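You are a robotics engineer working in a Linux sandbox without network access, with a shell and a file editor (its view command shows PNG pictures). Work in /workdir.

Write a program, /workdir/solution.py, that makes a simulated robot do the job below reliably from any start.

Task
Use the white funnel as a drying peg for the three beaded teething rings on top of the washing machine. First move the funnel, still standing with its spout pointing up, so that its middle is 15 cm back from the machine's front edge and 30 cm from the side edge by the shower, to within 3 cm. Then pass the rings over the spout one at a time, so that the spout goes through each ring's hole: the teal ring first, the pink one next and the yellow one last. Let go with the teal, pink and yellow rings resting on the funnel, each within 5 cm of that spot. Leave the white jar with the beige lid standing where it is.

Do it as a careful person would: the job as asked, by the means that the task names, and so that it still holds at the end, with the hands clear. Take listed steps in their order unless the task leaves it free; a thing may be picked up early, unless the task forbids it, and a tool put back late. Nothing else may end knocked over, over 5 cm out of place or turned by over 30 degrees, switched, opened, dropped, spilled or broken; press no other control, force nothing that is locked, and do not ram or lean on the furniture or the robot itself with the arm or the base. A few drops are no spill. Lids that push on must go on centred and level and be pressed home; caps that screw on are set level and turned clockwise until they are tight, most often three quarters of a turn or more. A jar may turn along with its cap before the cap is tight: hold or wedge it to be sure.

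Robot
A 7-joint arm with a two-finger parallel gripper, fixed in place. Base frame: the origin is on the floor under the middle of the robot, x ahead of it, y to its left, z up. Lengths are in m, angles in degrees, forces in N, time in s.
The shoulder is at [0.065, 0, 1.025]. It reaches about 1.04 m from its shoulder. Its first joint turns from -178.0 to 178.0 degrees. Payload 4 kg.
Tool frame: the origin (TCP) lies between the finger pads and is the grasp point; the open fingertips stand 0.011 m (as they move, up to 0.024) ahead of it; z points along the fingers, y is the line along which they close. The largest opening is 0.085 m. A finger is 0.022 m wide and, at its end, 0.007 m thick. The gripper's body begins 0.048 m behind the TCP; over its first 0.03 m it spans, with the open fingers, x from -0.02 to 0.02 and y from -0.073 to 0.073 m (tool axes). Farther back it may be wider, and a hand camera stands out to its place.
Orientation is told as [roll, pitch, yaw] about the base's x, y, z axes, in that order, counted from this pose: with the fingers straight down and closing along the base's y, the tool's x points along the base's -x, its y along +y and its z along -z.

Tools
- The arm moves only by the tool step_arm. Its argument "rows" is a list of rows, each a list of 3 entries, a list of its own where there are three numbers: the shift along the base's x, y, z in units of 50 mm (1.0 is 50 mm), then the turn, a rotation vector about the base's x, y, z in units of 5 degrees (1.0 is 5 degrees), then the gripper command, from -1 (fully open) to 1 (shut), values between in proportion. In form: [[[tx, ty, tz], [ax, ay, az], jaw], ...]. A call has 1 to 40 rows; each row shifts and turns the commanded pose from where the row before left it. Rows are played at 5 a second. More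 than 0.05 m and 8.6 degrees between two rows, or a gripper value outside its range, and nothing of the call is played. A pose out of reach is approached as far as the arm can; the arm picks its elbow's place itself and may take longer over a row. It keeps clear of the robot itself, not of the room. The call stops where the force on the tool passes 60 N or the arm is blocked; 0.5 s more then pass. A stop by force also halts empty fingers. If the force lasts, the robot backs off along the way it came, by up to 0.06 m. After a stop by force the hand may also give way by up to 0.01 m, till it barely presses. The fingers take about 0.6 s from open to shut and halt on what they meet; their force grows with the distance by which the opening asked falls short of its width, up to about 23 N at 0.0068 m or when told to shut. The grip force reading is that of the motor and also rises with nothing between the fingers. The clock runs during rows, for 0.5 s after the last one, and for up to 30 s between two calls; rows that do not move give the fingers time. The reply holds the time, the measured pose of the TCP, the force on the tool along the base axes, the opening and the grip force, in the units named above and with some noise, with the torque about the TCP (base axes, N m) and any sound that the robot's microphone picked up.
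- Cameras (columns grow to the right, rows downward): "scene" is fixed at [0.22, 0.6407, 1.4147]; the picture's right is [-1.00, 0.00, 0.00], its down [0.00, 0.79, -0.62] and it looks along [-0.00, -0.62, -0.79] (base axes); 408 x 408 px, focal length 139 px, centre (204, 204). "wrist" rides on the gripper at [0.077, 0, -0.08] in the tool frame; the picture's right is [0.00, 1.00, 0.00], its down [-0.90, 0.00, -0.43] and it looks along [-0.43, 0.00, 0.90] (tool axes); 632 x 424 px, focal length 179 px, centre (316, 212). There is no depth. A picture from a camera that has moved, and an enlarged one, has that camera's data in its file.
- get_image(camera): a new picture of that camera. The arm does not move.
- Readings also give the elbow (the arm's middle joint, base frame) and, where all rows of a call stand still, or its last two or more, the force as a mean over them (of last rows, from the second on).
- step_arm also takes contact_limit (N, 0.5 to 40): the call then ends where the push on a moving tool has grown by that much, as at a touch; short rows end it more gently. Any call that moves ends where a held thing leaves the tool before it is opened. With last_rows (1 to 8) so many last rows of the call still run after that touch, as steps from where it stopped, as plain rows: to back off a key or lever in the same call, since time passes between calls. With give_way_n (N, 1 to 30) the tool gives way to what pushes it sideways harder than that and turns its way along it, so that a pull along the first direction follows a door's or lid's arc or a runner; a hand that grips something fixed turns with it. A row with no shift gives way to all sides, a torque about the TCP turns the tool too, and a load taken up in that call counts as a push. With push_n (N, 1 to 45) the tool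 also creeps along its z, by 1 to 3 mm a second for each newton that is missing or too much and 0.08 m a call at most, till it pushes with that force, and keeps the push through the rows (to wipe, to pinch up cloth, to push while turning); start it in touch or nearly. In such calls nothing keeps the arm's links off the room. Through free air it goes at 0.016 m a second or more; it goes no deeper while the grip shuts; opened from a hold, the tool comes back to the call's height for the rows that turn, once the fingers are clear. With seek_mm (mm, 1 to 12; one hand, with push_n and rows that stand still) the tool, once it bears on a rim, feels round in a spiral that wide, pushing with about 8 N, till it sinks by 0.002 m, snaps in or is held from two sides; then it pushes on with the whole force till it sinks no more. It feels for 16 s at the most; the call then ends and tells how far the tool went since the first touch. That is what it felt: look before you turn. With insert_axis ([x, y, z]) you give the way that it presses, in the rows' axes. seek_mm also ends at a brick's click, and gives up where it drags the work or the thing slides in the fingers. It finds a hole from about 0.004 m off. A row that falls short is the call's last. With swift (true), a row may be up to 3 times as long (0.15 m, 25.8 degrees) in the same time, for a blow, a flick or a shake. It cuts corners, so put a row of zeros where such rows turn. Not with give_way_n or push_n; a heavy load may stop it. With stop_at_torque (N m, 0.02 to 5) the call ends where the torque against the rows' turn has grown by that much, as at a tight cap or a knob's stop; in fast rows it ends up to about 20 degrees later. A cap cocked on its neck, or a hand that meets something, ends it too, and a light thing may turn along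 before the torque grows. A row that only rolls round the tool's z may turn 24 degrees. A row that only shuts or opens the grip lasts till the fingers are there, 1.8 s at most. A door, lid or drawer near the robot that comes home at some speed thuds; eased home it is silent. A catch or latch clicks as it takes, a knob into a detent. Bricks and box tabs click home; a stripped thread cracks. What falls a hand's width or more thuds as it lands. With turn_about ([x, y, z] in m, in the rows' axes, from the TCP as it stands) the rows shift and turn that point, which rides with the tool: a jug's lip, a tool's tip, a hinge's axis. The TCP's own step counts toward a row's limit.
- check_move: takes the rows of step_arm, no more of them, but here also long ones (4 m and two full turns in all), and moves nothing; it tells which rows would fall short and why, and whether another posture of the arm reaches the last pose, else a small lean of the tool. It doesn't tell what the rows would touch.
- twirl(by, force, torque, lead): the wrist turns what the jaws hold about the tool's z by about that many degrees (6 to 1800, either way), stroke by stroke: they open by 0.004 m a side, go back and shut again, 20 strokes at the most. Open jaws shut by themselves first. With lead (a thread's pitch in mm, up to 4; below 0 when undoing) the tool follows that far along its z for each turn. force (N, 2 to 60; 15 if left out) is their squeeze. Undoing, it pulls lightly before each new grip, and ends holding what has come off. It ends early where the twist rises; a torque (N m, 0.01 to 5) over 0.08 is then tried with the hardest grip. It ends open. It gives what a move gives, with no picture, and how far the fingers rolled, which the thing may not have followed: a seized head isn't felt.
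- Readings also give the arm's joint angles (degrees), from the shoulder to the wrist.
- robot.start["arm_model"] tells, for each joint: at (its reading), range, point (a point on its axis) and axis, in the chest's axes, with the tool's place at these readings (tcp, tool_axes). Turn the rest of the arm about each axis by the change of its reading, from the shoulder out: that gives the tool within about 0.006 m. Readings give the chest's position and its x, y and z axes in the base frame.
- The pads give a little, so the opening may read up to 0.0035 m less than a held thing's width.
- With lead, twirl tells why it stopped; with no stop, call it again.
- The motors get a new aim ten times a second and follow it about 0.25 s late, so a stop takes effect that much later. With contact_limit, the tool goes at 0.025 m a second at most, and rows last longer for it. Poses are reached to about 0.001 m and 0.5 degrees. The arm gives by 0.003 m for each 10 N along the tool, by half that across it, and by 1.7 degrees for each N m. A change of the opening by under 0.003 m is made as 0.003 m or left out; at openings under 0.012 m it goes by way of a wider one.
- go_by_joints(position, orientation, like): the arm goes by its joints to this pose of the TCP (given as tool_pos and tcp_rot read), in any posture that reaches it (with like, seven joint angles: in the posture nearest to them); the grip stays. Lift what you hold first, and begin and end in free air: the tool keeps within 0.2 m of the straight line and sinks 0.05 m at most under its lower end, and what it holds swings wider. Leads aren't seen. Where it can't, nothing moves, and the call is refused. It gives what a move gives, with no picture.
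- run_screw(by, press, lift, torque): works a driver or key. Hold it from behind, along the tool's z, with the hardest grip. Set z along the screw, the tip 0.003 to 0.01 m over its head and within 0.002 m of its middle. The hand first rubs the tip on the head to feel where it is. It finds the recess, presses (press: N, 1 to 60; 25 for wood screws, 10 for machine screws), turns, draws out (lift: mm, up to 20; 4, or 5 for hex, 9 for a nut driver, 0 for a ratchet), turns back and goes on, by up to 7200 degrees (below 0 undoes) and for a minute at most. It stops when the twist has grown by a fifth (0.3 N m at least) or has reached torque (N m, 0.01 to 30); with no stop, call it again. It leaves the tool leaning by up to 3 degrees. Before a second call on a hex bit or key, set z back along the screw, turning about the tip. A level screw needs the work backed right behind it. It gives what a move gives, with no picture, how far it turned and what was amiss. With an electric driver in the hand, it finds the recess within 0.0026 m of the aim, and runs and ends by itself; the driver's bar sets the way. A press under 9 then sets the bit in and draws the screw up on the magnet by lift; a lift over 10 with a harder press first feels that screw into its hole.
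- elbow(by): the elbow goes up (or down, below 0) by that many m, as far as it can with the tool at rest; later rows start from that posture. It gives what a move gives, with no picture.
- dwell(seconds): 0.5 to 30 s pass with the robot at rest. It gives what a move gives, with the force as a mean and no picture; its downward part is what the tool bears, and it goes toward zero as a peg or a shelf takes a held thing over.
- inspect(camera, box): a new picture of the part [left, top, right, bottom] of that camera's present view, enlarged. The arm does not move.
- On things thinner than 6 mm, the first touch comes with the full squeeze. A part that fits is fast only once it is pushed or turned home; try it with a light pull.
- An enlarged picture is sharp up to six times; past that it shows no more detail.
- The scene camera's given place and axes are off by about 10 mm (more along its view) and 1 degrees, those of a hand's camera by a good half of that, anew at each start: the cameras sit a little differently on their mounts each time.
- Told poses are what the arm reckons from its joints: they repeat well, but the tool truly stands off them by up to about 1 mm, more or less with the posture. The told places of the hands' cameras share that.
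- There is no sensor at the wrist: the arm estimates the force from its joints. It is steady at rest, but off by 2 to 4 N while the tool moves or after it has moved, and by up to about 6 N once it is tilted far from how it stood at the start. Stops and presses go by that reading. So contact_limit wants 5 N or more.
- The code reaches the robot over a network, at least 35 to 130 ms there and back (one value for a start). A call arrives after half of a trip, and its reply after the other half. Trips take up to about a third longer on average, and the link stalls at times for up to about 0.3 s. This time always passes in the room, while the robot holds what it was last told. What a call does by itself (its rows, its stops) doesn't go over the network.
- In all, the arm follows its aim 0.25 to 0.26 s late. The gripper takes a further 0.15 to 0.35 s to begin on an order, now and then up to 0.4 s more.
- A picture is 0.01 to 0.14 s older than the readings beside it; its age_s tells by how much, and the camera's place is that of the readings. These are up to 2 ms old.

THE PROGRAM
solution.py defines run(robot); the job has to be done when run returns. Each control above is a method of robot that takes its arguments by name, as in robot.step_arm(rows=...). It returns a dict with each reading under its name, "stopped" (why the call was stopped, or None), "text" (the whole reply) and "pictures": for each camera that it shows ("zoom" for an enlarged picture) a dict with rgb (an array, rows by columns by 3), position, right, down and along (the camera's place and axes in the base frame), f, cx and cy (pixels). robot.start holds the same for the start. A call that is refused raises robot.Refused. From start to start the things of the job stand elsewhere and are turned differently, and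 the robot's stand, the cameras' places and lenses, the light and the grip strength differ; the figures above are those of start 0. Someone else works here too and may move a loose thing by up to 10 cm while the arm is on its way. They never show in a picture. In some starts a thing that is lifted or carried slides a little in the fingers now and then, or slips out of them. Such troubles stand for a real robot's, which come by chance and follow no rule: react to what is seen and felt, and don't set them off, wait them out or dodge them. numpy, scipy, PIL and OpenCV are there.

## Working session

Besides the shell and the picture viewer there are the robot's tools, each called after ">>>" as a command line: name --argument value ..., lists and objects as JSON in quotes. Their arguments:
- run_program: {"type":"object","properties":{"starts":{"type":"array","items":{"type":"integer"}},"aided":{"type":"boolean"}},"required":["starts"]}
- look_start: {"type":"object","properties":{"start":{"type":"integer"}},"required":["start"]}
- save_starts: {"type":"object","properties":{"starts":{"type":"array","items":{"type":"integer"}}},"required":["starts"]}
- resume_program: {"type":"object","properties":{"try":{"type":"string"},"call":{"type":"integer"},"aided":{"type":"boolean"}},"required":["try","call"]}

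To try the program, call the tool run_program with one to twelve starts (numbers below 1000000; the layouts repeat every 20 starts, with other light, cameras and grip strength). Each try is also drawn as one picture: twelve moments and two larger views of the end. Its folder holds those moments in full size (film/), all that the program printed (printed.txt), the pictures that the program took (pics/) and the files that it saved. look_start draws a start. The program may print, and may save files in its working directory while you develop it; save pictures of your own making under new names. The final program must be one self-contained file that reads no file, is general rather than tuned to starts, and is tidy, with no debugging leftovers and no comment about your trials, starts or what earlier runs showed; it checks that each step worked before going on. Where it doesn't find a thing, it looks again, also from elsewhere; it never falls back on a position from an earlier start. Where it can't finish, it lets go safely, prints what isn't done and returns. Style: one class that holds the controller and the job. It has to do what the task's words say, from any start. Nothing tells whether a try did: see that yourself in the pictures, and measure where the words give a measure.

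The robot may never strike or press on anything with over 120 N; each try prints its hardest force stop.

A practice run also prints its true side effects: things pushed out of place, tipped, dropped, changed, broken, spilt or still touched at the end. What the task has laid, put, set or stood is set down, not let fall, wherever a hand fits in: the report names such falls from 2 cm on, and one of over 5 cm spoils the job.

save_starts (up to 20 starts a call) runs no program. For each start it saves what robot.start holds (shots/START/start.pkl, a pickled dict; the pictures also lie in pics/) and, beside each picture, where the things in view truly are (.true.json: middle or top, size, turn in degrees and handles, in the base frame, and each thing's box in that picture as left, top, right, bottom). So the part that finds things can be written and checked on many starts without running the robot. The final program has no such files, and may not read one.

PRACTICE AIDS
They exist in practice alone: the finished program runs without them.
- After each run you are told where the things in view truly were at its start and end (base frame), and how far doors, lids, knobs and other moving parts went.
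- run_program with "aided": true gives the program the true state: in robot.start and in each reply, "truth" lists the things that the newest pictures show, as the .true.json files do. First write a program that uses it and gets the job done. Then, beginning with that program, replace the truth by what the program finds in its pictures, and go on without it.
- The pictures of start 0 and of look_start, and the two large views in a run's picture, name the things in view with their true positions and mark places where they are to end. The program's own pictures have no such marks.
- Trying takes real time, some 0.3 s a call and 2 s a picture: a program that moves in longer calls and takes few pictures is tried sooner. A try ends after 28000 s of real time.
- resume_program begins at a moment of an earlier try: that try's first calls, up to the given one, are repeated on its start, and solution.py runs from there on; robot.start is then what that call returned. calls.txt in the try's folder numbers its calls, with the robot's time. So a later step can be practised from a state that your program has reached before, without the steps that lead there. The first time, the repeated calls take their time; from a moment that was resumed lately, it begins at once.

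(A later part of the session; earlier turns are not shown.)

View /workdir/v/a.png

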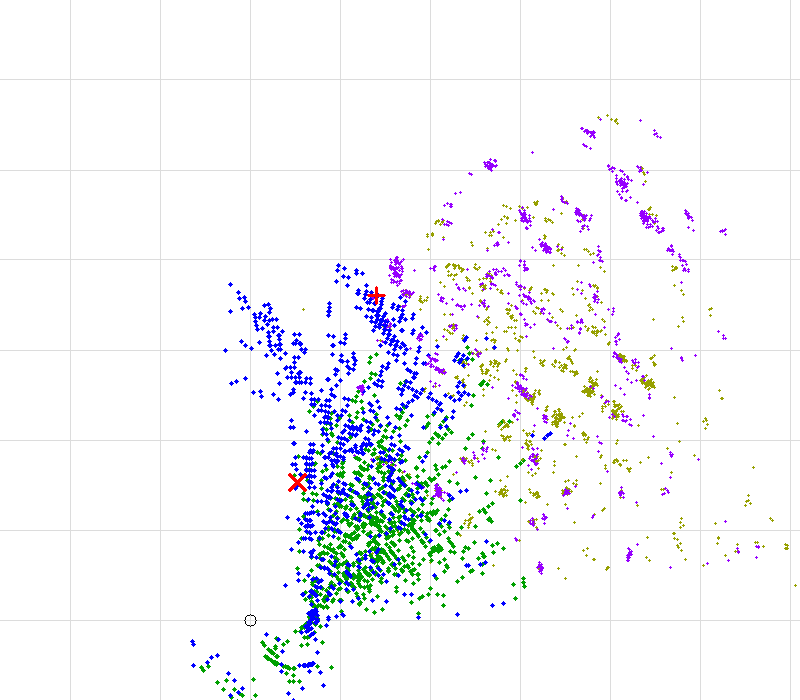

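```bash
cd /workdir && cat part1.py
```

```text
"""Stand the funnel on its spot on the washing machine and pass three rings over its spout.

Everything is located with the wrist camera, whose mount is first calibrated on the outline of
the open gripper. The hand works tilted, so that the camera looks straight down and the spout
passes beside the palm while a ring is lowered all the way to its seat.
Lengths are in metres and angles in degrees unless a name says otherwise.
"""

import contextlib

import cv2
import numpy as np
from scipy.ndimage import map_coordinates
from scipy.optimize import least_squares
from scipy.spatial.transform import Rotation

# The job.
ORDER = ("teal", "pink", "yellow")
SPOT_FROM_FRONT = 0.15
SPOT_FROM_SIDE = 0.30
SPOT_TOLERANCE = 0.02
MOST_STEPS = 24

# The washing machine; the cabinet and the shower screen are measured from its front and side edge.
TOP_Z = 0.85
TOP_WIDTH = 0.60
CABINET_FROM_FRONT = 0.345
SCREEN_FROM_SIDE = 0.06

# The things on it.
FUNNEL_RADIUS = 0.0575
CONE_HEIGHT = 0.07
SPOUT_RADIUS = 0.008
SPOUT_Z = TOP_Z + 0.125
JAR_RADIUS = 0.046
LID_RADIUS = 0.033
LID_Z = TOP_Z + 0.147
BEADS = 11
BEAD_CIRCLE = 0.0278
BEAD_RADIUS = 0.0092
RING_RADIUS = BEAD_CIRCLE + BEAD_RADIUS
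RING_HEIGHT = 0.017
RING_Z = TOP_Z + RING_HEIGHT / 2
FIRST_SEAT_Z = TOP_Z + 0.068

# Direction and least strength of each colour in the white-balanced chroma plane.
HUES = {"teal": (207, 0.15), "pink": (10, 0.075), "yellow": (84, 0.28), "beige": (78, 0.04)}

# A ring counts as seen when this many points of its outline, about 1 mm apart, fit its shape.
LEAST_OUTLINE = 100

# The nominal wrist camera (its place, and its right, down and along axes) in the tool frame.
CAMERA_PLACE = np.array([0.0764, -0.0004, -0.0784])
CAMERA_AXES = np.array([[0, 1, 0], [-0.9027, 0, -0.4302], [-0.4302, 0, 0.9027]])

# Straight edges in the outline of one half of the open gripper: end points in the tool frame, mm.
GRIPPER_EDGES = np.array([
    [[6.5, -43.1, 10.8], [-6.5, -43.25, 11.1]],
    [[-11.55, -43.4, 4.0], [-10.65, -42.9, -25.0]],
    [[-10.9, -46.2, -26.65], [-10.45, -44.3, -26.9]],
    [[9.9, -14.8, -48.9], [9.9, -8.5, -48.9]],
    [[9.95, -6.9, -49.25], [9.9, -1.5, -50.65]],
    [[10.15, -15.4, -49.8], [10.05, -15.4, -50.6]],
    [[7.2, -56.05, -23.5], [7.2, -56.05, -13.0]],
])

# The robot and how it is driven.
SHOULDER = np.array([0.065, 0.0, 1.025])
WRIST_BEHIND_TCP = 0.31
WRIST_REACH = (0.26, 0.70)
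FULL_OPENING = 0.085
SPOUT_OPENING = 0.045
RING_OPENING = 0.056
TILT = 20.0
TRAVEL_Z = LID_Z + 0.04
TOUCH = 7.0
ROW_TIME, ROW_SHIFT, ROW_TURN, MOST_ROWS = 0.2, 0.05, 5.0, 40

UP = np.array([0.0, 0.0, 1.0])


# ---------------------------------------------------------------- geometry

def level(heading):
    """The horizontal unit vector of a heading."""
    return np.array([np.cos(np.radians(heading)), np.sin(np.radians(heading)), 0.0])


def bearing(vector):
    """The heading of a vector."""
    return np.degrees(np.arctan2(vector[1], vector[0]))


def wrapped(angle):
    return (angle + 180.0) % 360.0 - 180.0


def at_height(point, z):
    return np.array([point[0], point[1], z])


def apart(a, b):
    """Horizontal distance."""
    return np.linalg.norm(np.asarray(a)[..., :2] - np.asarray(b)[..., :2], axis=-1)


def plane_grid(centre, heading, half_width, half_depth, step):
    """Points of a level grid whose columns run to the right of the heading and rows along it."""
    across = np.arange(-round(half_width / step), round(half_width / step) + 1) * step
    along = np.arange(-round(half_depth / step), round(half_depth / step) + 1) * step
    return centre + across[None, :, None] * level(heading - 90) + along[:, None, None] * level(heading)


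def attitude(heading, tilt):
    """Tool axes (columns) with the fingers leaning forward along the heading and the camera on top."""
    sin, cos = np.sin(np.radians(tilt)), np.cos(np.radians(tilt))
    ahead = level(heading)
    return np.column_stack([cos * ahead + sin * UP, level(heading - 90), sin * ahead - cos * UP])


def fingertip(opening):
    """How far the fingertips stand ahead of the TCP; they swing forward on their links as they close."""
    return np.sqrt(0.057 ** 2 - (opening / 2 - 0.006) ** 2) - 0.0325


def finger_depth(opening):
    """How far the lowest corner of the fingers lies under the TCP of the tilted hand."""
    return fingertip(opening) * np.cos(np.radians(TILT)) + 0.011 * np.sin(np.radians(TILT)) + 0.001


def hand_balls(opening):
    """The hand, its camera and the wrist as balls (x, y, z, radius) in the tool frame."""
    half, tip = opening / 2, fingertip(opening)
    side = [(x, half + 0.0035, tip - 0.0035, 0.004) for x in (-0.0075, 0, 0.0075)]
    side += [(x, half + 0.007, tip - back, 0.007) for x in (-0.005, 0.005) for back in (0.015, 0.028)]
    side += [(x, half + 0.014, tip - 0.045, 0.014) for x in (-0.006, 0.006)]
    side += [(0, 0.042 + half / 4, -0.063, 0.022), (0, 0.045, -0.09, 0.022), (0, 0.02, -0.068, 0.02),
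             (0.055, 0.025, -0.17, 0.03)]
    middle = [(0.083, 0, -0.092, 0.03), (0.055, 0, -0.115, 0.02), (0, 0, -0.11, 0.042), (0, 0, -0.16, 0.048),
              (0, 0, -0.22, 0.05), (0, 0, -WRIST_BEHIND_TCP, 0.065)]
    return np.vstack([side, np.array(side) * [1, -1, 1, 1], middle])


def off_post(points, post):
    """Distance of points from an upright cylinder, given as (place, radius, height of its top)."""
    place, radius, top = post
    beside, above = apart(points, place) - radius, points[..., 2] - top
    return np.hypot(np.maximum(beside, 0), np.maximum(above, 0)) + np.minimum(np.maximum(beside, above), 0)


def seat_z(number):
    """Height of a ring's centre on the funnel; the lowest ring has number 0."""
    return FIRST_SEAT_Z + number * RING_HEIGHT


# ---------------------------------------------------------------- pictures

def on_mount(position, axes, mount):
    """A camera's place and axes, corrected by a shift and a rotation vector in its own frame."""
    return position + mount[:3] @ axes, Rotation.from_rotvec(mount[3:6]).as_matrix() @ axes


def make_view(picture, mount):
    """A picture's camera geometry with its brightness and white-balanced chroma."""
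    told = np.array([picture["right"], picture["down"], picture["along"]], float)
    position, axes = on_mount(np.array(picture["position"], float), told, mount)
    rgb = cv2.GaussianBlur(np.asarray(picture["rgb"], np.float32), (0, 0), 0.7)
    grey = rgb.mean(2) + 1e-3
    bright = grey >= np.percentile(grey, 60)
    white = np.median(rgb[bright] / grey[bright][:, None], 0)
    full = float(np.percentile(grey, 90))
    log = np.log(rgb / white / full + 0.04)
    chroma = np.dstack([log[..., 0] - log[..., 1], (log[..., 0] + log[..., 1]) / 2 - log[..., 2]])
    return {"position": position, "axes": axes, "f": picture["f"], "grey": grey / full, "chroma": chroma,
            "centre": np.array([picture["cx"], picture["cy"]]) - 0.5}


def project(view, points):
    local = (np.asarray(points) - view["position"]) @ view["axes"].T
    return view["centre"] + view["f"] * local[..., :2] / np.maximum(local[..., 2:], 1e-3)


def rays(view, pixels):
    flat = (np.asarray(pixels, float) - view["centre"]) / view["f"]
    way = np.concatenate([flat, np.ones_like(flat[..., :1])], -1) @ view["axes"]
    return way / np.linalg.norm(way, axis=-1, keepdims=True)


def sample(view, image, grid, outside=0.0):
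    """The image as it appears on a grid of points in the room."""
    pixels = np.clip(project(view, grid), -1e4, 1e4).astype(np.float32)
    return cv2.remap(image.astype(np.float32), pixels, None, cv2.INTER_LINEAR,
                     borderMode=cv2.BORDER_CONSTANT, borderValue=outside)


def blurred(image, sigma):
    return cv2.GaussianBlur(image, (0, 0), sigma)


def band_mean(image, inner, outer):
    """At each pixel, the mean over the band between two radii (in pixels)."""
    span = np.arange(-int(outer) - 1, int(outer) + 2)
    radius = np.hypot(span[:, None], span[None, :])
    kernel = ((radius >= inner) & (radius <= outer)).astype(np.float32)
    return cv2.filter2D(image, -1, kernel / kernel.sum(), borderType=cv2.BORDER_CONSTANT)


def peak(score, grid):
    """The grid point with the highest score, and that score."""
    index = np.unravel_index(np.argmax(score), score.shape)
    return grid[index].copy(), float(score[index])


def colour_mask(view, colour):
    hue, least = HUES[colour]
    along, across = view["chroma"] @ level(hue)[:2], view["chroma"] @ level(hue + 90)[:2]
    mask = (along > least + 0.02 / view["grey"]) & (np.abs(across) < 0.03 + 0.4 * along)
    if colour == "beige":
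        return mask & (along < HUES["yellow"][1]) & (view["grey"] > 0.6)
    return mask & (view["grey"] > 0.04)


# ---------------------------------------------------------------- finding things

def fit_mount(view):
    """The camera's mounting error, from the open gripper's outline against a bright ground.

    Returns the mount and the share of the modelled outline that it explains.
    """
    dark = (cv2.resize(view["grey"], None, fx=2, fy=2, interpolation=cv2.INTER_CUBIC) < 0.42).astype(np.uint8)
    field = cv2.distanceTransform(1 - dark, cv2.DIST_L2, 5) - cv2.distanceTransform(dark, cv2.DIST_L2, 5)
    field = blurred((field - np.sign(field) / 2) / 2, 1.5)
    half = np.linspace(GRIPPER_EDGES[:, 0], GRIPPER_EDGES[:, 1], 8).reshape(-1, 3) / 1000
    outline = np.vstack([half, half * [1, -1, 1]])

    def off_outline(points, position=CAMERA_PLACE, axes=CAMERA_AXES):
        pixels = project(dict(view, position=position, axes=axes), points) * 2 + 0.5
        return map_coordinates(field, [pixels[..., 1], pixels[..., 0]], order=1, cval=50.0)

    def misfit(x):
        return off_outline(outline, *on_mount(CAMERA_PLACE, CAMERA_AXES, x)) - x[6]

    span = np.linspace(-0.018, 0.018, 25)
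    shifts = np.stack(np.meshgrid(span, span, span), -1).reshape(-1, 3)
    rough = np.minimum(np.abs(off_outline(outline[::3] - (shifts @ CAMERA_AXES)[:, None])), 10).mean(1)
    fits = []
    for shift in shifts[np.argsort(rough)[:4]]:
        x = np.r_[shift, np.zeros(4)]
        for tolerance in (4.0, 1.5, 0.5):
            fit = least_squares(lambda x: np.r_[misfit(x), 10 * x[3:6], x[6]], x, loss="cauchy",
                                f_scale=tolerance, x_scale=[1e-3] * 3 + [3e-3] * 3 + [1], max_nfev=40)
            x = fit.x
        fits.append(fit)
    best = min(fits, key=lambda fit: fit.cost).x
    return best[:6], float(np.mean(np.abs(misfit(best)) < 0.7))


def find_top(view, near, headings, reach, step):
    """The machine's top as a bright rectangle, with the middle of its front edge within reach of near.

    Returns that middle, the heading from the front to the back, and how clear the edges are (to 1).
    """
    wide, deep, gap = round(TOP_WIDTH / 2 / step), round(0.14 / step), max(1, round(0.004 / step))
    best = (near, headings[0], -1.0)
    for heading in headings:
        grid = plane_grid(near, heading, reach + 0.32, reach + 0.30, step)
        grey = sample(view, view["grey"], grid, np.nan)

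        def rise(axis):
            before, after = np.roll(grey, gap, axis), np.roll(grey, -gap, axis)
            return np.nan_to_num(np.tanh((after - before) / 0.25) * (np.maximum(before, after) > 0.7))

        front = cv2.blur(rise(0), (2 * wide + 1, 1))
        sides = np.roll(cv2.blur(rise(1), (1, 2 * deep + 1)), -deep, 0)
        score = (front + np.roll(sides, wide, 1) - np.roll(sides, -wide, 1)) / 3
        middle, clear = peak(np.where(apart(grid, near) <= reach, score, -1), grid)
        if clear > best[2]:
            best = (middle, heading, clear)
    return best


def spot_ring(view, colour, grid, step):
    """Where on the grid a ring of this colour lies, and how complete it looks (to 1)."""
    mask = sample(view, colour_mask(view, colour), grid)
    score = (band_mean(mask, (BEAD_CIRCLE - 0.006) / step, (BEAD_CIRCLE + 0.006) / step)
             - 0.5 * band_mean(mask, 0, 0.012 / step)
             - band_mean(mask, (RING_RADIUS + 0.006) / step, (RING_RADIUS + 0.016) / step))
    return peak(score, grid)


def spot_lid(view, grid, step):
    """Where on the grid the jar's beige lid is, and how complete it looks (to 1)."""
    mask = sample(view, colour_mask(view, "beige"), grid)
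    score = (band_mean(mask, 0, LID_RADIUS / step)
             - 0.5 * band_mean(mask, LID_RADIUS / step + 1, (LID_RADIUS + 0.012) / step))
    return peak(score, grid)


def hole_map(view, grid, step):
    """How much each grid point looks like the spout's tip: a dark dot with brightness all round (to 1)."""
    grey = blurred(sample(view, view["grey"], grid), 0.0004 / step)

    def brightest(angle):
        shifts = np.round(np.outer([0.0053, 0.0064, 0.0075, 0.0086], level(angle)[:2]) / step).astype(int)
        return np.max([np.roll(grey, tuple(shift), (0, 1)) for shift in shifts], 0)

    around = np.min([brightest(angle) for angle in range(0, 360, 30)], 0)
    return (around - band_mean(grey, 0, 0.004 / step)) / (around + 0.15)


def spot_spout(view, near, reach):
    """The spout's tip, if the view shows it within reach of near."""
    step = 0.0004
    grid = plane_grid(near, 0, reach + 0.012, reach + 0.012, step)
    holes = blurred(hole_map(view, grid, step), 1.5)
    tip, clear = peak(holes * (apart(grid, near) < reach), grid)
    if clear < 0.25:
        return None
    weights = np.maximum(holes - 0.6 * clear, 0) * (apart(grid, tip) < 0.005)
    return np.tensordot(weights, grid, 2) / weights.sum()


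def rim_map(view, grid, step):
    """How much of the thin shadow round the funnel's rim shows about each grid point (to 1)."""
    grey = np.log(sample(view, view["grey"], grid) + 0.05)
    shadow = np.tanh((blurred(grey, 0.005 / step) - blurred(grey, 0.001 / step)) / 0.015)
    return (band_mean(shadow, FUNNEL_RADIUS / step, (FUNNEL_RADIUS + 0.004) / step)
            - band_mean(shadow, (FUNNEL_RADIUS - 0.007) / step, (FUNNEL_RADIUS - 0.002) / step)) / 2


def spot_funnel(view, grid, step):
    """Where on the grid (at the spout's height) an upright funnel stands, and how clearly."""
    slack = np.ones((5, 5), np.uint8)
    rim = cv2.dilate(rim_map(view, grid - (SPOUT_Z - TOP_Z) * UP, step), slack)
    return peak(rim * (1 + 2 * np.clip(hole_map(view, grid, step), 0, 1)), grid)


def bead_centres(centre, lean, phase):
    """The beads of a ring that leans by a rotation vector (rad) and is turned by phase (rad)."""
    angles = phase + np.arange(BEADS) * 2 * np.pi / BEADS
    flat = BEAD_CIRCLE * np.column_stack([np.cos(angles), np.sin(angles), np.zeros(BEADS)])
    return centre + Rotation.from_rotvec([lean[0], lean[1], 0]).apply(flat)


def ring_outline(view, colour, near):
    """Rays through the outline of the bead-sized patches of a colour round a point, about 1 mm apart."""
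    per_mm = view["f"] / np.linalg.norm(near - view["position"]) / 1000
    bead = cv2.getStructuringElement(cv2.MORPH_ELLIPSE, (2 * int(3 * per_mm) + 1,) * 2)
    mask = cv2.morphologyEx(cv2.medianBlur(colour_mask(view, colour).astype(np.uint8), 5), cv2.MORPH_OPEN, bead)
    edge = mask > cv2.erode(mask, np.ones((3, 3), np.uint8))
    edge &= cv2.erode(np.where(mask, np.float32(1), view["grey"]), np.ones((9, 9), np.uint8)) > 0.09
    outline = rays(view, np.argwhere(edge)[:, ::-1])
    outline = outline[np.linalg.norm(np.cross(outline, near - view["position"]), axis=1) < RING_RADIUS + 0.02]
    return outline[np.random.default_rng(0).random(len(outline)) < 0.8 / per_mm]


def fit_ring(view, colour, near, across=np.zeros(3), flattened=1.0):
    """Fits a circle of beads to the outline of a ring of this colour, starting from near.

    A grip flattens the soft ring along the unit vector across, to about the given part of its width.
    Returns the ring's centre and normal, or None if too little of such a ring shows.
    """
    outline, guess = ring_outline(view, colour, near), near - view["position"]
    if len(outline) < LEAST_OUTLINE:
        return None

    def rounding(x):
        return np.eye(3) + (1 / x[7] - 1) * np.outer(across, across)

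    def misfit(x):
        way, beads = outline @ rounding(x), bead_centres(x[:3] @ rounding(x), x[3:5], x[5])
        nearest = ((beads ** 2).sum(1) - (way @ beads.T) ** 2 / (way ** 2).sum(1)[:, None]).min(1)
        return 1000 * (np.sqrt(np.maximum(nearest, 0)) - x[6])

    start = np.r_[guess, 0, 0, 0, BEAD_RADIUS, flattened]
    leeway = np.array([0.04, 0.04, 0.06, 2, 2, 2, 0.0015, 0.3])

    def solve(x, tolerance):
        return least_squares(
            lambda x: np.r_[misfit(x), 2 * x[3:5], 3000 * (x[6] - BEAD_RADIUS), 10 * (x[7] - flattened)],
            x, bounds=(start - leeway, start + leeway), loss="cauchy", f_scale=tolerance,
            x_scale=[1e-3] * 3 + [0.05] * 3 + [1e-3, 0.03], max_nfev=25)

    fits = []
    for lean in ((0, 0), (0.6, 0), (-0.6, 0), (0, 0.6), (0, -0.6)):
        for phase in np.arange(3) * 2 * np.pi / BEADS / 3:
            for tolerance in (1.0, 3.0):
                fits.append(solve(solve(start + np.r_[0, 0, 0, lean, phase, 0, 0], tolerance).x, 0.5))
        best = min(fits, key=lambda fit: fit.cost).x
        fitting = np.abs(misfit(best)) < 0.8
        if fitting.mean() > 0.85:
            break
    if fitting.sum() < max(LEAST_OUTLINE, len(outline) / 2):
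        return None
    normal = Rotation.from_rotvec([*best[3:5], 0]).apply(UP) @ rounding(best)
    return {"centre": view["position"] + best[:3], "normal": normal / np.linalg.norm(normal) * np.sign(normal[2]),
            "n": (int(fitting.sum()), len(fitting)), "s": best[7]}
```

```bash
cd /workdir && cat part2.py && cat build.sh && cat inject.py.txt && diff <(cat part1.py part2.py) solution.py
```

```text
# ---------------------------------------------------------------- the job

class RingPegJob:
    """Drives the arm and does the job. A step that cannot go on raises RuntimeError."""

    def __init__(self, robot):
        self.robot = robot
        self.lens = robot.start["pictures"]["wrist"]
        self.mount = np.zeros(6)
        self.opening = FULL_OPENING
        self.heading = bearing(robot.start["tool_pos"] - SHOULDER) + robot.start["joint angles"][6]
        self.read(robot.start)
        self.front = None       # middle of the top's front edge
        self.back = None        # heading from the machine's front to its back
        self.funnel = None      # tip of the spout
        self.jar = None
        self.loose = {}         # colour: centre of each ring that is not on the funnel
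        self.stack = []         # colours on the funnel, lowest first
        self.held = None        # "funnel" or a ring's colour

    # ------------------------------------------------------------ motion

    def read(self, reply):
        self.position = np.array(reply["tool_pos"], float)
        self.axes = Rotation.from_euler("xyz", reply["tcp_rot"], degrees=True).as_matrix() * [-1, 1, -1]
        self.heading += wrapped(bearing(self.axes[:, 1]) + 90 - self.heading)
        self.tilt = np.degrees(np.arctan2(self.axes[2, 0], -self.axes[2, 2]))
        self.width, self.squeeze = reply["width"], reply["grasp_force"]
        self.stopped = reply.get("stopped") or ""

    def holding(self):
        """Whether the fingers still feel the thing that they took."""
        if self.held == "funnel":
            return 0.005 < self.width < 0.022
        return self.held is not None and self.squeeze > 1.2 and self.width > 0.035

    def play(self, steps, **options):
        """Plays (shift, rotation vector) steps at the present opening; False if they were cut short."""
        jaw = 1 - 2 * self.opening / FULL_OPENING
        rows = [[(shift / ROW_SHIFT).tolist(), (turn / ROW_TURN).tolist(), jaw] for shift, turn in steps]
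        for first in range(0, len(rows), MOST_ROWS):
            self.read(self.robot.step_arm(rows=rows[first:first + MOST_ROWS], **options))
            if self.stopped:
                return False
        return True

    def glide(self, position, heading, tilt, speed, **options):
        """Eases along a straight line to a pose; False if it was stopped or fell short."""
        shift = position - self.position
        turn = np.array([heading - self.heading, tilt - self.tilt])
        roll = Rotation.from_matrix(self.axes @ attitude(self.heading, self.tilt).T).as_rotvec()
        swing = np.linalg.norm(turn) + np.degrees(np.linalg.norm(roll))
        count = int(np.ceil(max(np.linalg.norm(shift) / speed / ROW_TIME, swing / 5, 1)))
        done = np.r_[(1 - np.cos(np.linspace(0, np.pi, count + 1))) / 2, 1]
        poses = [Rotation.from_rotvec(roll * (1 - part))
                 * Rotation.from_matrix(attitude(*([self.heading, self.tilt] + part * turn))) for part in done]
        steps = [(shift * part, (after * before.inv()).as_rotvec(degrees=True))
                 for part, before, after in zip(np.diff(done), poses, poses[1:])]
        return self.play(steps, **options) and np.linalg.norm(position - self.position) < 0.005

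    def move(self, position, heading=None, tilt=TILT, speed=0.15, **options):
        """Glides to a pose, and goes on after a stop for a slip if the thing is still held; True on arrival."""
        heading = self.heading if heading is None else heading
        for _ in range(4):
            if self.glide(position, heading, tilt, speed, **options):
                return True
            if not (self.held and "left the tool" in self.stopped
                    and self.set_opening(self.opening) and self.holding()):
                break
        return False

    def settle_at(self, position, heading):
        """Moves slowly to a pose nearby and corrects what the arm falls short by."""
        for _ in range(3):
            if not self.move(position, heading, speed=0.06):
                return False
            if np.linalg.norm(position - self.position) < 0.0008:
                break
        return True

    def lower_to(self, position, heading):
        """Goes down gently; False at a touch, which counts once it has been felt twice."""
        return any(self.move(position, heading, speed=0.035, contact_limit=TOUCH) for _ in range(2))

    def set_opening(self, opening, calm_readings=1):
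        """Drives the fingers and waits until they are at rest; False if they do not come to rest."""
        self.opening, calm = opening, 0
        for _ in range(10):
            before = self.width
            calm = calm + 1 if self.play([(np.zeros(3), np.zeros(3))] * 3) and abs(self.width - before) < 0.001 else 0
            if calm == calm_readings:
                return True
        return False

    def let_go(self):
        self.set_opening(SPOUT_OPENING if self.held == "funnel" else FULL_OPENING)
        self.held = None

    def rise(self):
        """Straight up until the hand is over everything on the top."""
        return self.position[2] > TRAVEL_Z - 0.005 or self.move(at_height(self.position, TRAVEL_Z), tilt=self.tilt)

    def travel(self, position, heading, tilt=TILT):
        """Up, then over the things to a pose at or above the travel height; an empty hand opens."""
        if not self.rise():
            return False
        if self.held is None:
            self.opening = FULL_OPENING
        return self.move(position, heading, tilt)

    # ------------------------------------------------------------ planning

    def on_top(self, right, back, z):
        """The point so far right of the front edge's middle and so far back from it."""
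        return at_height(self.front + right * level(self.back - 90) + back * level(self.back), z)

    def top_coordinates(self, points):
        return (points - self.front) @ level(self.back - 90), (points - self.front) @ level(self.back)

    def inside_edges(self, points):
        """How far points lie inside the free part of the top."""
        right, back = self.top_coordinates(points)
        return np.minimum(TOP_WIDTH / 2 - np.abs(right), np.minimum(back, CABINET_FROM_FRONT - back))

    def spot(self):
        """Where the funnel belongs; the shower is on the right of the machine."""
        return self.on_top(TOP_WIDTH / 2 - SPOT_FROM_SIDE, SPOT_FROM_FRONT, SPOUT_Z)

    def posts(self, ignore=()):
        """The things on the top as upright cylinders."""
        posts = [(centre, RING_RADIUS, 2 * centre[2] - TOP_Z)
                 for colour, centre in self.loose.items() if colour not in ignore]
        if self.jar is not None:
            posts.append((self.jar, JAR_RADIUS, LID_Z))
        if self.funnel is not None and "funnel" not in ignore:
            radii = np.linspace(FUNNEL_RADIUS, SPOUT_RADIUS, 6)
            tops = np.r_[TOP_Z + np.arange(1, 6) * CONE_HEIGHT / 5, SPOUT_Z]
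            posts += [(self.funnel, radius, top) for radius, top in zip(radii, tops)]
            if self.stack:
                posts.append((self.funnel, RING_RADIUS, seat_z(len(self.stack) - 0.5)))
        return posts

    def room(self, positions, heading, opening, ignore):
        """The least gap that the hand has to things, cabinet and shower screen at each position."""
        balls = hand_balls(opening)
        centres = positions[..., None, :] + balls[:, :3] @ attitude(heading, TILT).T
        right, back = self.top_coordinates(centres)
        gaps = [CABINET_FROM_FRONT - back, TOP_WIDTH / 2 + SCREEN_FROM_SIDE - right]
        gaps += [off_post(centres, post) for post in self.posts(ignore)]
        return (np.min(gaps, 0) - balls[:, 3]).min(-1)

    def best_heading(self, positions, opening, ignore, liked=None, normal=UP):
        """The heading that suits the arm, leaves the hand room at all positions and is near the liked one.

        A leaning ring, given by its normal, is best gripped across its level diameter.
        """
        positions = np.atleast_2d(positions)
        outward = bearing(positions.mean(0) - SHOULDER)
        liked = outward if liked is None else liked

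        def merit(heading):
            axes = attitude(heading, TILT)
            reach = np.linalg.norm(positions - WRIST_BEHIND_TCP * axes[:, 2] - SHOULDER, axis=1)
            ease = min(reach.min() - WRIST_REACH[0], WRIST_REACH[1] - reach.max(), 0.015)
            room = self.room(positions, heading, opening, ignore).min()
            return (2 * min(room, 0.008) + min(room, 0.025) + ease
                    - 0.05 * abs(normal @ axes[:, 1]) - 1e-4 * abs(heading - liked))

        return max(outward + np.arange(-112.0, 113, 4), key=merit)

    def gap_to_things(self, points, radius, ignore, above=TOP_Z):
        """The gap that a disc, carried at a height, has to the things at each of the points."""
        gaps = [apart(points, place) - size - radius for place, size, top in self.posts(ignore) if top > above]
        return np.min(gaps + [np.ones(points.shape[:-1])], 0)

    def funnel_target(self):
        """The spot, shifted a little if something stands very close to it, and the gap there."""
        places = plane_grid(self.spot(), self.back, 0.016, 0.016, 0.002).reshape(-1, 3)
        places = places[apart(places, self.spot()) <= 0.0161]
        gaps = self.gap_to_things(places, FUNNEL_RADIUS, ["funnel"])
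        best = np.argmax(2 * np.minimum(gaps, 0.008) - apart(places, self.spot()))
        return places[best], gaps[best]

    def funnel_route(self, target):
        """The lowest lift and a corner point with which the funnel gets to the target untouched."""
        corners = plane_grid(self.on_top(0, 0.16, SPOUT_Z), self.back, 0.24, 0.10, 0.02).reshape(-1, 3)
        corners = np.vstack([(self.funnel + target) / 2, corners])
        ways = np.concatenate([np.linspace(self.funnel, corners, 20), np.linspace(corners, target, 20)])
        length = apart(corners, self.funnel) + apart(corners, target)
        for lift in (0.008, RING_HEIGHT + 0.012, LID_Z - TOP_Z + 0.015):
            gaps = self.gap_to_things(ways, FUNNEL_RADIUS, ["funnel"], TOP_Z + lift - 0.005)
            clear = gaps.min(0) >= min(0.012, gaps[0, 0] - 0.001, gaps[-1, 0] - 0.001)
            if clear.any():
                break
        return lift, corners[np.argmin(length + ~clear)]

    def free_place(self, colour):
        """A place with room for a ring, near the hand, well inside the edges and off the funnel's spot."""
        places = plane_grid(self.on_top(0, 0.17, RING_Z), self.back, 0.21, 0.07, 0.01).reshape(-1, 3)
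        gaps = np.minimum(self.gap_to_things(places, RING_RADIUS, [colour]),
                          apart(places, self.spot()) - FUNNEL_RADIUS - RING_RADIUS)
        return places[np.argmax(np.minimum(gaps, 0.04) - 0.1 * apart(places, self.position))]

    # ------------------------------------------------------------ seeing

    def look(self):
        return make_view(self.robot.get_image(camera="wrist")["pictures"]["wrist"], self.mount)

    def enlarge(self, middle, half_height):
        """An enlarged view of the part of the wrist picture round a pixel."""
        size = np.array(self.lens["rgb"].shape[1::-1])
        half = size * min(0.5, max(half_height / size[1], 1 / 12))
        middle = np.clip(middle, half, size - half)
        box = np.round(np.r_[middle - half, middle + half]).astype(int).tolist()
        return make_view(self.robot.inspect(camera="wrist", box=box)["pictures"]["zoom"], self.mount)

    def look_at(self, point, radius):
        """An enlarged view of everything within a radius of a point."""
        position, axes = on_mount(self.position + self.axes @ CAMERA_PLACE, CAMERA_AXES @ self.axes.T, self.mount)
        camera = {"position": position, "axes": axes, "f": self.lens["f"],
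                  "centre": np.array([self.lens["cx"], self.lens["cy"]])}
        depth = max((point - position) @ axes[2], 0.02)
        return self.enlarge(project(camera, point), self.lens["f"] * radius / depth)

    def top_grid(self, z, step):
        return plane_grid(self.on_top(0, 0.165, z), self.back, 0.35, 0.215, step)

    def find_machine(self):
        """Looks round from near the shoulder for a top of the machine's size with rings on it."""
        first = make_view(self.lens, self.mount)
        grid = plane_grid(at_height(SHOULDER, RING_Z), 0, 0.9, 0.9, 0.004)
        ring, clear = max((spot_ring(first, colour, grid, 0.004) for colour in ORDER), key=lambda seen: seen[1])
        outward = bearing((ring if clear > 0.6 else self.position) - SHOULDER)
        for azimuth in outward + np.array([0, -30, 30, -60, 60]):
            self.move(at_height(SHOULDER + 0.3 * level(azimuth), TOP_Z + 0.35), azimuth)
            view = self.look()
            rings = [centre for centre, clear in (spot_ring(view, colour, grid, 0.004) for colour in ORDER)
                     if clear > 0.6]
            if rings:
                near = at_height(np.mean(rings, 0), TOP_Z)
                headings = bearing(near - SHOULDER) + np.arange(-60, 61, 2.0)
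                self.front, self.back, clear = find_top(view, near, headings, 0.4, 0.005)
                if clear > 0.35 and min(self.inside_edges(np.array(rings))) > -0.02:
                    return
        raise RuntimeError("the washing machine's top was not found")

    def calibrate(self):
        """Finds how the wrist camera sits on its mount, with the white top behind the gripper."""
        height, width = self.lens["rgb"].shape[:2]
        for right in (0.0, -0.07, 0.07):
            self.travel(self.on_top(right, 0.19, TRAVEL_Z + 0.02), self.back, 50.0)
            self.mount = np.zeros(6)
            self.mount, share = fit_mount(self.enlarge(np.array([width / 2, height * 0.75]), height / 4))
            if share > 0.75:
                return
        raise RuntimeError("the wrist camera could not be calibrated")

    def measure_top(self):
        for back in (0.0, 0.05, -0.04):
            self.travel(self.on_top(0, back, TOP_Z + 0.33), self.back)
            front, heading, clear = find_top(self.look(), self.front, self.back + np.arange(-4, 4.1, 0.5), 0.04, 0.002)
            if clear > 0.4:
                self.front, self.back = front, heading
                return
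        raise RuntimeError("the edges of the machine's top are not clear")

    def note_things(self, view):
        """Takes note of the jar and the loose rings that a view shows; returns their names."""
        seen = set()
        lid, clear = spot_lid(view, self.top_grid(LID_Z, 0.002), 0.002)
        if clear > 0.6:
            if clear > 0.85 or self.jar is None or apart(lid, self.jar) > 0.025:
                self.jar = lid
            seen.add("jar")
        grid = self.top_grid(RING_Z, 0.002)
        for colour in set(ORDER) - {self.held, *self.stack}:
            centre, clear = spot_ring(view, colour, grid, 0.002)
            if clear > 0.4:
< truncated lines 281-359 >
... at_height(self.spout_grip(self.funnel, heading), SPOUT_Z + 0.04)
        if not (self.settle_at(above, heading) and self.funnel_is_there()
                and self.lower_to(self.spout_grip(self.funnel, heading), heading)
                and self.funnel_is_there()):
            return
        self.held = "funnel"
        self.set_opening(0.0)
        lift, corner = self.funnel_route(target)
        for point in (self.funnel, corner, target):
            if not (self.holding() and self.move(self.spout_grip(point, heading) + lift * UP, heading, speed=0.06)):
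                break
        self.set_funnel_down()

    def set_funnel_down(self):
        """Lowers the funnel, if it is still in the fingers, onto the top and lets go."""
        if self.holding():
            tip = self.position + 0.006 * level(self.heading)
            self.lower_to(self.spout_grip(tip, self.heading), self.heading)
        self.let_go()

    # ------------------------------------------------------------ the rings

    def ring_grip(self, centre, heading):
        """The TCP for pads that span a ring at its widest, just clear of what it lies on."""
        return centre + (finger_depth(2 * RING_RADIUS) - RING_HEIGHT / 2 + 0.002) * UP - 0.003 * level(heading)

    def see_loose_ring(self, colour, radius):
        """Measures a loose ring where it was last seen; returns its normal, or None if it is not there."""
        ring = fit_ring(self.look_at(self.loose[colour], radius), colour, self.loose[colour])
        if ring is None:
            return None
        flat = ring["normal"][2] > np.cos(np.radians(10)) and ring["centre"][2] < RING_Z + 0.008
        self.loose[colour] = at_height(ring["centre"], RING_Z) if flat else ring["centre"] - 0.002 * UP
        return UP if flat else ring["normal"]

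    def see_held_ring(self, most_lean):
        """The centre of the ring in the fingers, or None unless it is seen there and is level enough."""
        expected = self.position - self.ring_grip(np.zeros(3), self.heading)
        ring = fit_ring(self.look_at(expected, 0.06), self.held, expected, self.axes[:, 1], self.width / 0.066)
        if ring is None or np.linalg.norm(ring["centre"] - expected) > 0.02:
            return None
        return ring["centre"] if ring["normal"][2] > np.cos(np.radians(most_lean)) else None

    def pick_ring(self, colour):
        """Grips a ring lightly across its outside and lifts it; True if it came up with the hand."""
        heading = self.best_heading(self.ring_grip(self.loose[colour], self.back), FULL_OPENING, [colour])
        self.travel(at_height(self.loose[colour] - 0.02 * level(heading), TRAVEL_Z), heading)
        self.note_things(self.look())
        normal = self.see_loose_ring(colour, 0.07)
        if normal is None:
            return False
        centre = self.loose[colour]
        heading = self.best_heading(self.ring_grip(centre, heading), FULL_OPENING, [colour], normal=normal)
        grip = self.ring_grip(centre, heading)
        if self.room(grip, heading, FULL_OPENING, [colour]) < -0.005:
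            raise RuntimeError(f"the hand has no room at the {colour} ring")
        if not (self.move(at_height(grip, TRAVEL_Z), heading) and self.move(grip + 0.03 * UP, heading, speed=0.1)):
            return False
        if self.see_loose_ring(colour, 0.055) is None or apart(self.loose[colour], centre) > 0.008:
            return False
        grip = self.ring_grip(self.loose[colour], heading)
        if not (self.settle_at(grip + 0.018 * UP, heading) and self.lower_to(grip, heading)):
            return False
        self.held = colour
        if self.set_opening(RING_OPENING, calm_readings=2) and self.holding():
            self.move(grip + (RING_HEIGHT + 0.014) * UP, heading, speed=0.05)
            if self.holding():
                return True
        self.let_go()
        return False

    def carry_ring(self, place, heading):
        """Takes the held ring over a place, no higher than the things on the way demand."""
        headings = np.linspace(self.heading, heading, 16)
        for z in np.arange(self.position[2], max(self.position[2], TRAVEL_Z) + 0.01, 0.015):
            way = np.linspace(at_height(self.position, z), at_height(place, z), 16)
            rooms = [self.room(point, turn, self.width, [self.held]) for point, turn in zip(way, headings)]
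            gaps = np.minimum(rooms, self.gap_to_things(way, RING_RADIUS, [self.held], z - 0.028))
            if gaps.min() >= min(0.008, gaps[0] - 0.001):
                break
        return ((z == self.position[2] or self.move(way[0], speed=0.1))
                and self.move(way[-1], heading, speed=0.1))

    def bring_to_spout(self):
        """Carries the held ring to the funnel and up, until the camera beside it looks down the spout.

        It comes from the left and stays low for long, so that it would not fall off the top if it slipped.
        """
        grip = self.ring_grip(at_height(self.funnel, seat_z(len(self.stack))), self.back)
        heading = self.best_heading(grip, FULL_OPENING, ["funnel", self.held], liked=self.back - 100)
        beside = self.funnel - (FUNNEL_RADIUS + RING_RADIUS + 0.02) * level(heading)
        z = self.ring_grip(self.funnel + 0.028 * UP, heading)[2]
        if apart(self.position, self.funnel) > RING_RADIUS and not self.carry_ring(beside, heading):
            return False
        return (self.move(at_height(self.position, z))
                and self.move(at_height(self.funnel - attitude(heading, TILT) @ CAMERA_PLACE, z), heading, speed=0.1))

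    def thread_ring(self):
        """Passes the held ring over the spout and lowers it to its seat; False if it cannot go on."""
        if not (self.bring_to_spout() and self.see_spout(0.012)):
            return False
        if self.stack and not self.see_top_ring():
            self.stack.pop()
            return False
        heading = self.heading
        for _ in range(8):
            centre = self.see_held_ring(most_lean=35)
            if centre is None:
                return False
            centred = self.position + at_height(self.funnel - centre, 0)
            if centre[2] < SPOUT_Z - 0.006 and apart(centre, self.funnel) < 0.012:
                self.lower_to(centred + (seat_z(len(self.stack)) + 0.008 - centre[2]) * UP, heading)
                return True
            if centre[2] < SPOUT_Z + 0.018:
                self.move(self.position + (SPOUT_Z + 0.028 - centre[2]) * UP, heading, speed=0.06)
            elif apart(centre, self.funnel) > 0.004:
                self.move(centred, heading, speed=0.08)
            else:
                self.lower_to(centred + (SPOUT_Z - 0.012 - centre[2]) * UP, heading)
        return False

    def lay_ring_down(self):
        """Takes the ring, if it is still in the fingers, down to a free place on the top and lets go."""
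        if self.holding() and (self.position[2] > SPOUT_Z or apart(self.position, self.funnel) < RING_RADIUS):
            self.rise()
            self.note_funnel(self.look_at(self.funnel - 0.1 * UP, 0.18))
        for _ in range(3):
            if not self.holding():
                break
            place = self.free_place(self.held)
            heading = self.best_heading(self.ring_grip(place, self.back), FULL_OPENING, [self.held], self.heading)
            grip = self.ring_grip(place, heading) + 0.003 * UP
            if self.carry_ring(grip, heading) and self.move(grip + 0.03 * UP, heading, speed=0.1):
                self.lower_to(grip, heading)
                break
        self.let_go()

    def ring_is_seated(self, colour):
        """Looks down the spout: True if the ring lies round it, below its tip."""
        view = self.hover_over_funnel(self.heading)
        ring = view and fit_ring(view, colour, at_height(self.funnel, seat_z(len(self.stack))))
        return bool(ring) and apart(ring["centre"], self.funnel) < 0.015 and ring["centre"][2] < SPOUT_Z - 0.01

    def place_ring(self, colour):
        """One try at getting a ring onto the funnel. A ring that sits badly in the fingers is laid down again."""
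        if not self.pick_ring(colour):
            return
        threaded = self.see_held_ring(most_lean=20) is not None and self.thread_ring()
        if self.holding() and not threaded:
            self.lay_ring_down()
            return
        self.let_go()
        if ORDER[len(self.stack)] == colour and self.ring_is_seated(colour):
            self.stack.append(colour)
            del self.loose[colour]

    def clear_spot(self):
        """Lays aside the ring that is in the way of the funnel."""
        in_the_way = [colour for colour, centre in self.loose.items()
                      if apart(centre, self.spot()) < FUNNEL_RADIUS + RING_RADIUS + 0.01]
        if not in_the_way:
            raise RuntimeError("the jar stands too close to the funnel's spot")
        if self.pick_ring(in_the_way[0]):
            self.lay_ring_down()

    # ------------------------------------------------------------ the whole job

    def undone(self):
        """What is still to do, as far as the pictures have shown."""
        placed = self.funnel is not None and apart(self.funnel, self.spot()) <= SPOT_TOLERANCE
        return ([] if placed else ["funnel"]) + list(ORDER[len(self.stack):])

    def work(self):
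        """Looks at the top and takes the next step that it calls for, until none is left."""
        self.find_machine()
        self.calibrate()
        self.measure_top()
        for _ in range(MOST_STEPS):
            self.survey()
            undone = self.undone()
            if not undone:
                return
            if undone[0] != "funnel":
                self.place_ring(undone[0])
            elif self.funnel_target()[1] < 0.002:
                self.clear_spot()
            else:
                self.move_funnel()
        raise RuntimeError("too many tries came to nothing")

    def withdraw(self):
        """Puts down whatever is in the fingers and takes the hand up out of the way."""
        if self.held == "funnel":
            self.set_funnel_down()
        elif self.held:
            self.lay_ring_down()
        self.rise()

    def run(self):
        try:
            self.work()
        except (RuntimeError, self.robot.Refused) as trouble:
            print(f"Stopped: {trouble}. Not in place: {', '.join(self.undone()) or 'unknown'}.")
            with contextlib.suppress(self.robot.Refused):
                self.withdraw()
        else:
            print(f"Done: the funnel is {1000 * apart(self.funnel, self.spot()):.0f} mm from its spot "
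                  f"and bears the rings in the order {', '.join(self.stack)}.")


def run(robot):
    RingPegJob(robot).run()
#!/bin/bash
cd /workdir; cat part1.py part2.py > solution.py; [ "$1" = final ] || cat trace.py.txt >> solution.py; python3 -c "import solution"


_done = set()
_ready = RingPegJob.bring_to_spout
def _drop(self):
    self.set_opening(FULL_OPENING); self.set_opening(RING_OPENING)
def _inject(self):
    r = _ready(self)
    if r and self.held not in _done:
        _done.add(self.held)
        rng = np.random.default_rng(int(self.lens['rgb'].sum()) + len(_done))
        off = rng.uniform(0.015, 0.065)
        self.move(self.position + (0.043 - off) * level(self.heading), speed=0.05)
        _LOG.append(f'DROP {self.held} at {off:.3f}')
        _drop(self)
    return r
RingPegJob.bring_to_spout = _inject
434c434
<         return self.held is not None and self.squeeze > 1.2 and self.width > 0.035
---
>         return self.held is not None and self.width > 0.03
820,821c820,825
<         if self.set_opening(RING_OPENING, calm_readings=2) and self.holding():
<             self.move(grip + (RING_HEIGHT + 0.014) * UP, heading, speed=0.05)
---
>         self.opening = 0.06
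>         self.play([(np.zeros(3), np.zeros(3))] * 3)
>         self.opening = 0.0
>         self.move(grip + 0.004 * UP, heading)
>         if self.set_opening(0.0) and self.holding():
>             self.move(grip + (RING_HEIGHT + 0.018) * UP, heading, speed=0.05)
871c875
<             elif apart(centre, self.funnel) > 0.004:
---
>             elif apart(centre, self.funnel) > 0.002:
967a972,1023
> 
> 
> _LOG = []
> def _short(x):
>     if isinstance(x, dict):
>         return '{view}' if 'grey' in x else '{' + ' '.join(f'{k}={_short(v)}' for k, v in x.items()) + '}'
>     if isinstance(x, np.ndarray):
>         return str(np.round(x, 4).tolist()) if x.size < 8 else 'arr'
>     if isinstance(x, (tuple, list)):
>         return '(' + ', '.join(_short(v) for v in x) + ')'
>     if isinstance(x, (float, np.floating)):
>         return f'{x:.4g}'
>     return str(x)
> def _traced(name, f, skip, args=True):
>     def g(*a, **k):
>         r = f(*a, **k)
>         _LOG.append(f"{name}({_short(a[skip:])[1:-1] if args else ''}) -> {_short(r)}")
>         return r
>     return g
> for _n in ('fit_ring', 'fit_mount', 'spot_spout'):
>     globals()[_n] = _traced(_n, globals()[_n], 1)
> for _n in ('find_top', 'spot_funnel'):
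>     globals()[_n] = _traced(_n, globals()[_n], 1, False)
> for _n in ('see_top_ring', 'carry_ring', 'funnel_target', 'funnel_route', 'survey', 'pick_ring', 'thread_ring', 'note_things', 'move_funnel', 'free_place', 'lay_ring_down', 'ring_is_seated', 'best_heading'):
>     if hasattr(RingPegJob, _n):
>         setattr(RingPegJob, _n, _traced(_n, getattr(RingPegJob, _n), 1, _n not in ('best_heading', 'see_spout', 'note_things')))
> _sr = spot_ring
> def spot_ring(view, colour, grid, step):
>     r = _sr(view, colour, grid, step)
>     if step < 0.0015: _LOG.append(f'spot_ring({colour}) -> {_short(r)}')
>     return r
> class _Spy:
>     def __init__(s, robot):
>         s.r = robot; s.start = robot.start; s.Refused = robot.Refused; s.n = 0; s.p = 0
>     def __getattr__(s, name):
>         def g(**k):
>             r = getattr(s.r, name)(**k); s.n += 1
>             if 'tool_pos' in r:
>                 extra = [l for l in r['text'].split('\n') if not l.startswith(('joints allow','stopped')) and l.split(':')[0] not in ('mean force', 'clock', 'tool_pos', 'tcp_rot', 'wrist_force', 'torque', 'width', 'grasp_force', 'joint angles', 'elbow', 'chest position', 'chest axes')]
>                 _LOG.append(f"#{s.n} t={r['clock']} n={len(k.get('rows', []))}{'c' if 'contact_limit' in k else ''} {r['tool_pos']} {r['tcp_rot']} F{r['wrist_force']} w={r['width']} g={r['grasp_force']} j={[round(j) for j in r['joint angles']]} {r['stopped'] or ''} {extra or ''}")
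>             else:
>                 _LOG.append(f'#{s.n} {name}')
>             if r.get('truth') and name != 'step_arm':
>                 _LOG.append('    truth ' + ' '.join(f"{t['name'][:4]}{t['centre']}/{t.get('tilt')}" for t in r['truth'] if t['name'] in ('funnel', 'teething ring')))
>             return r
>         return g
> _run = run
> def run(robot):
>     try:
>         _run(_Spy(robot))
>     finally:
>         open('trace.txt', 'w').write('\n'.join(_LOG) + '\n')
```

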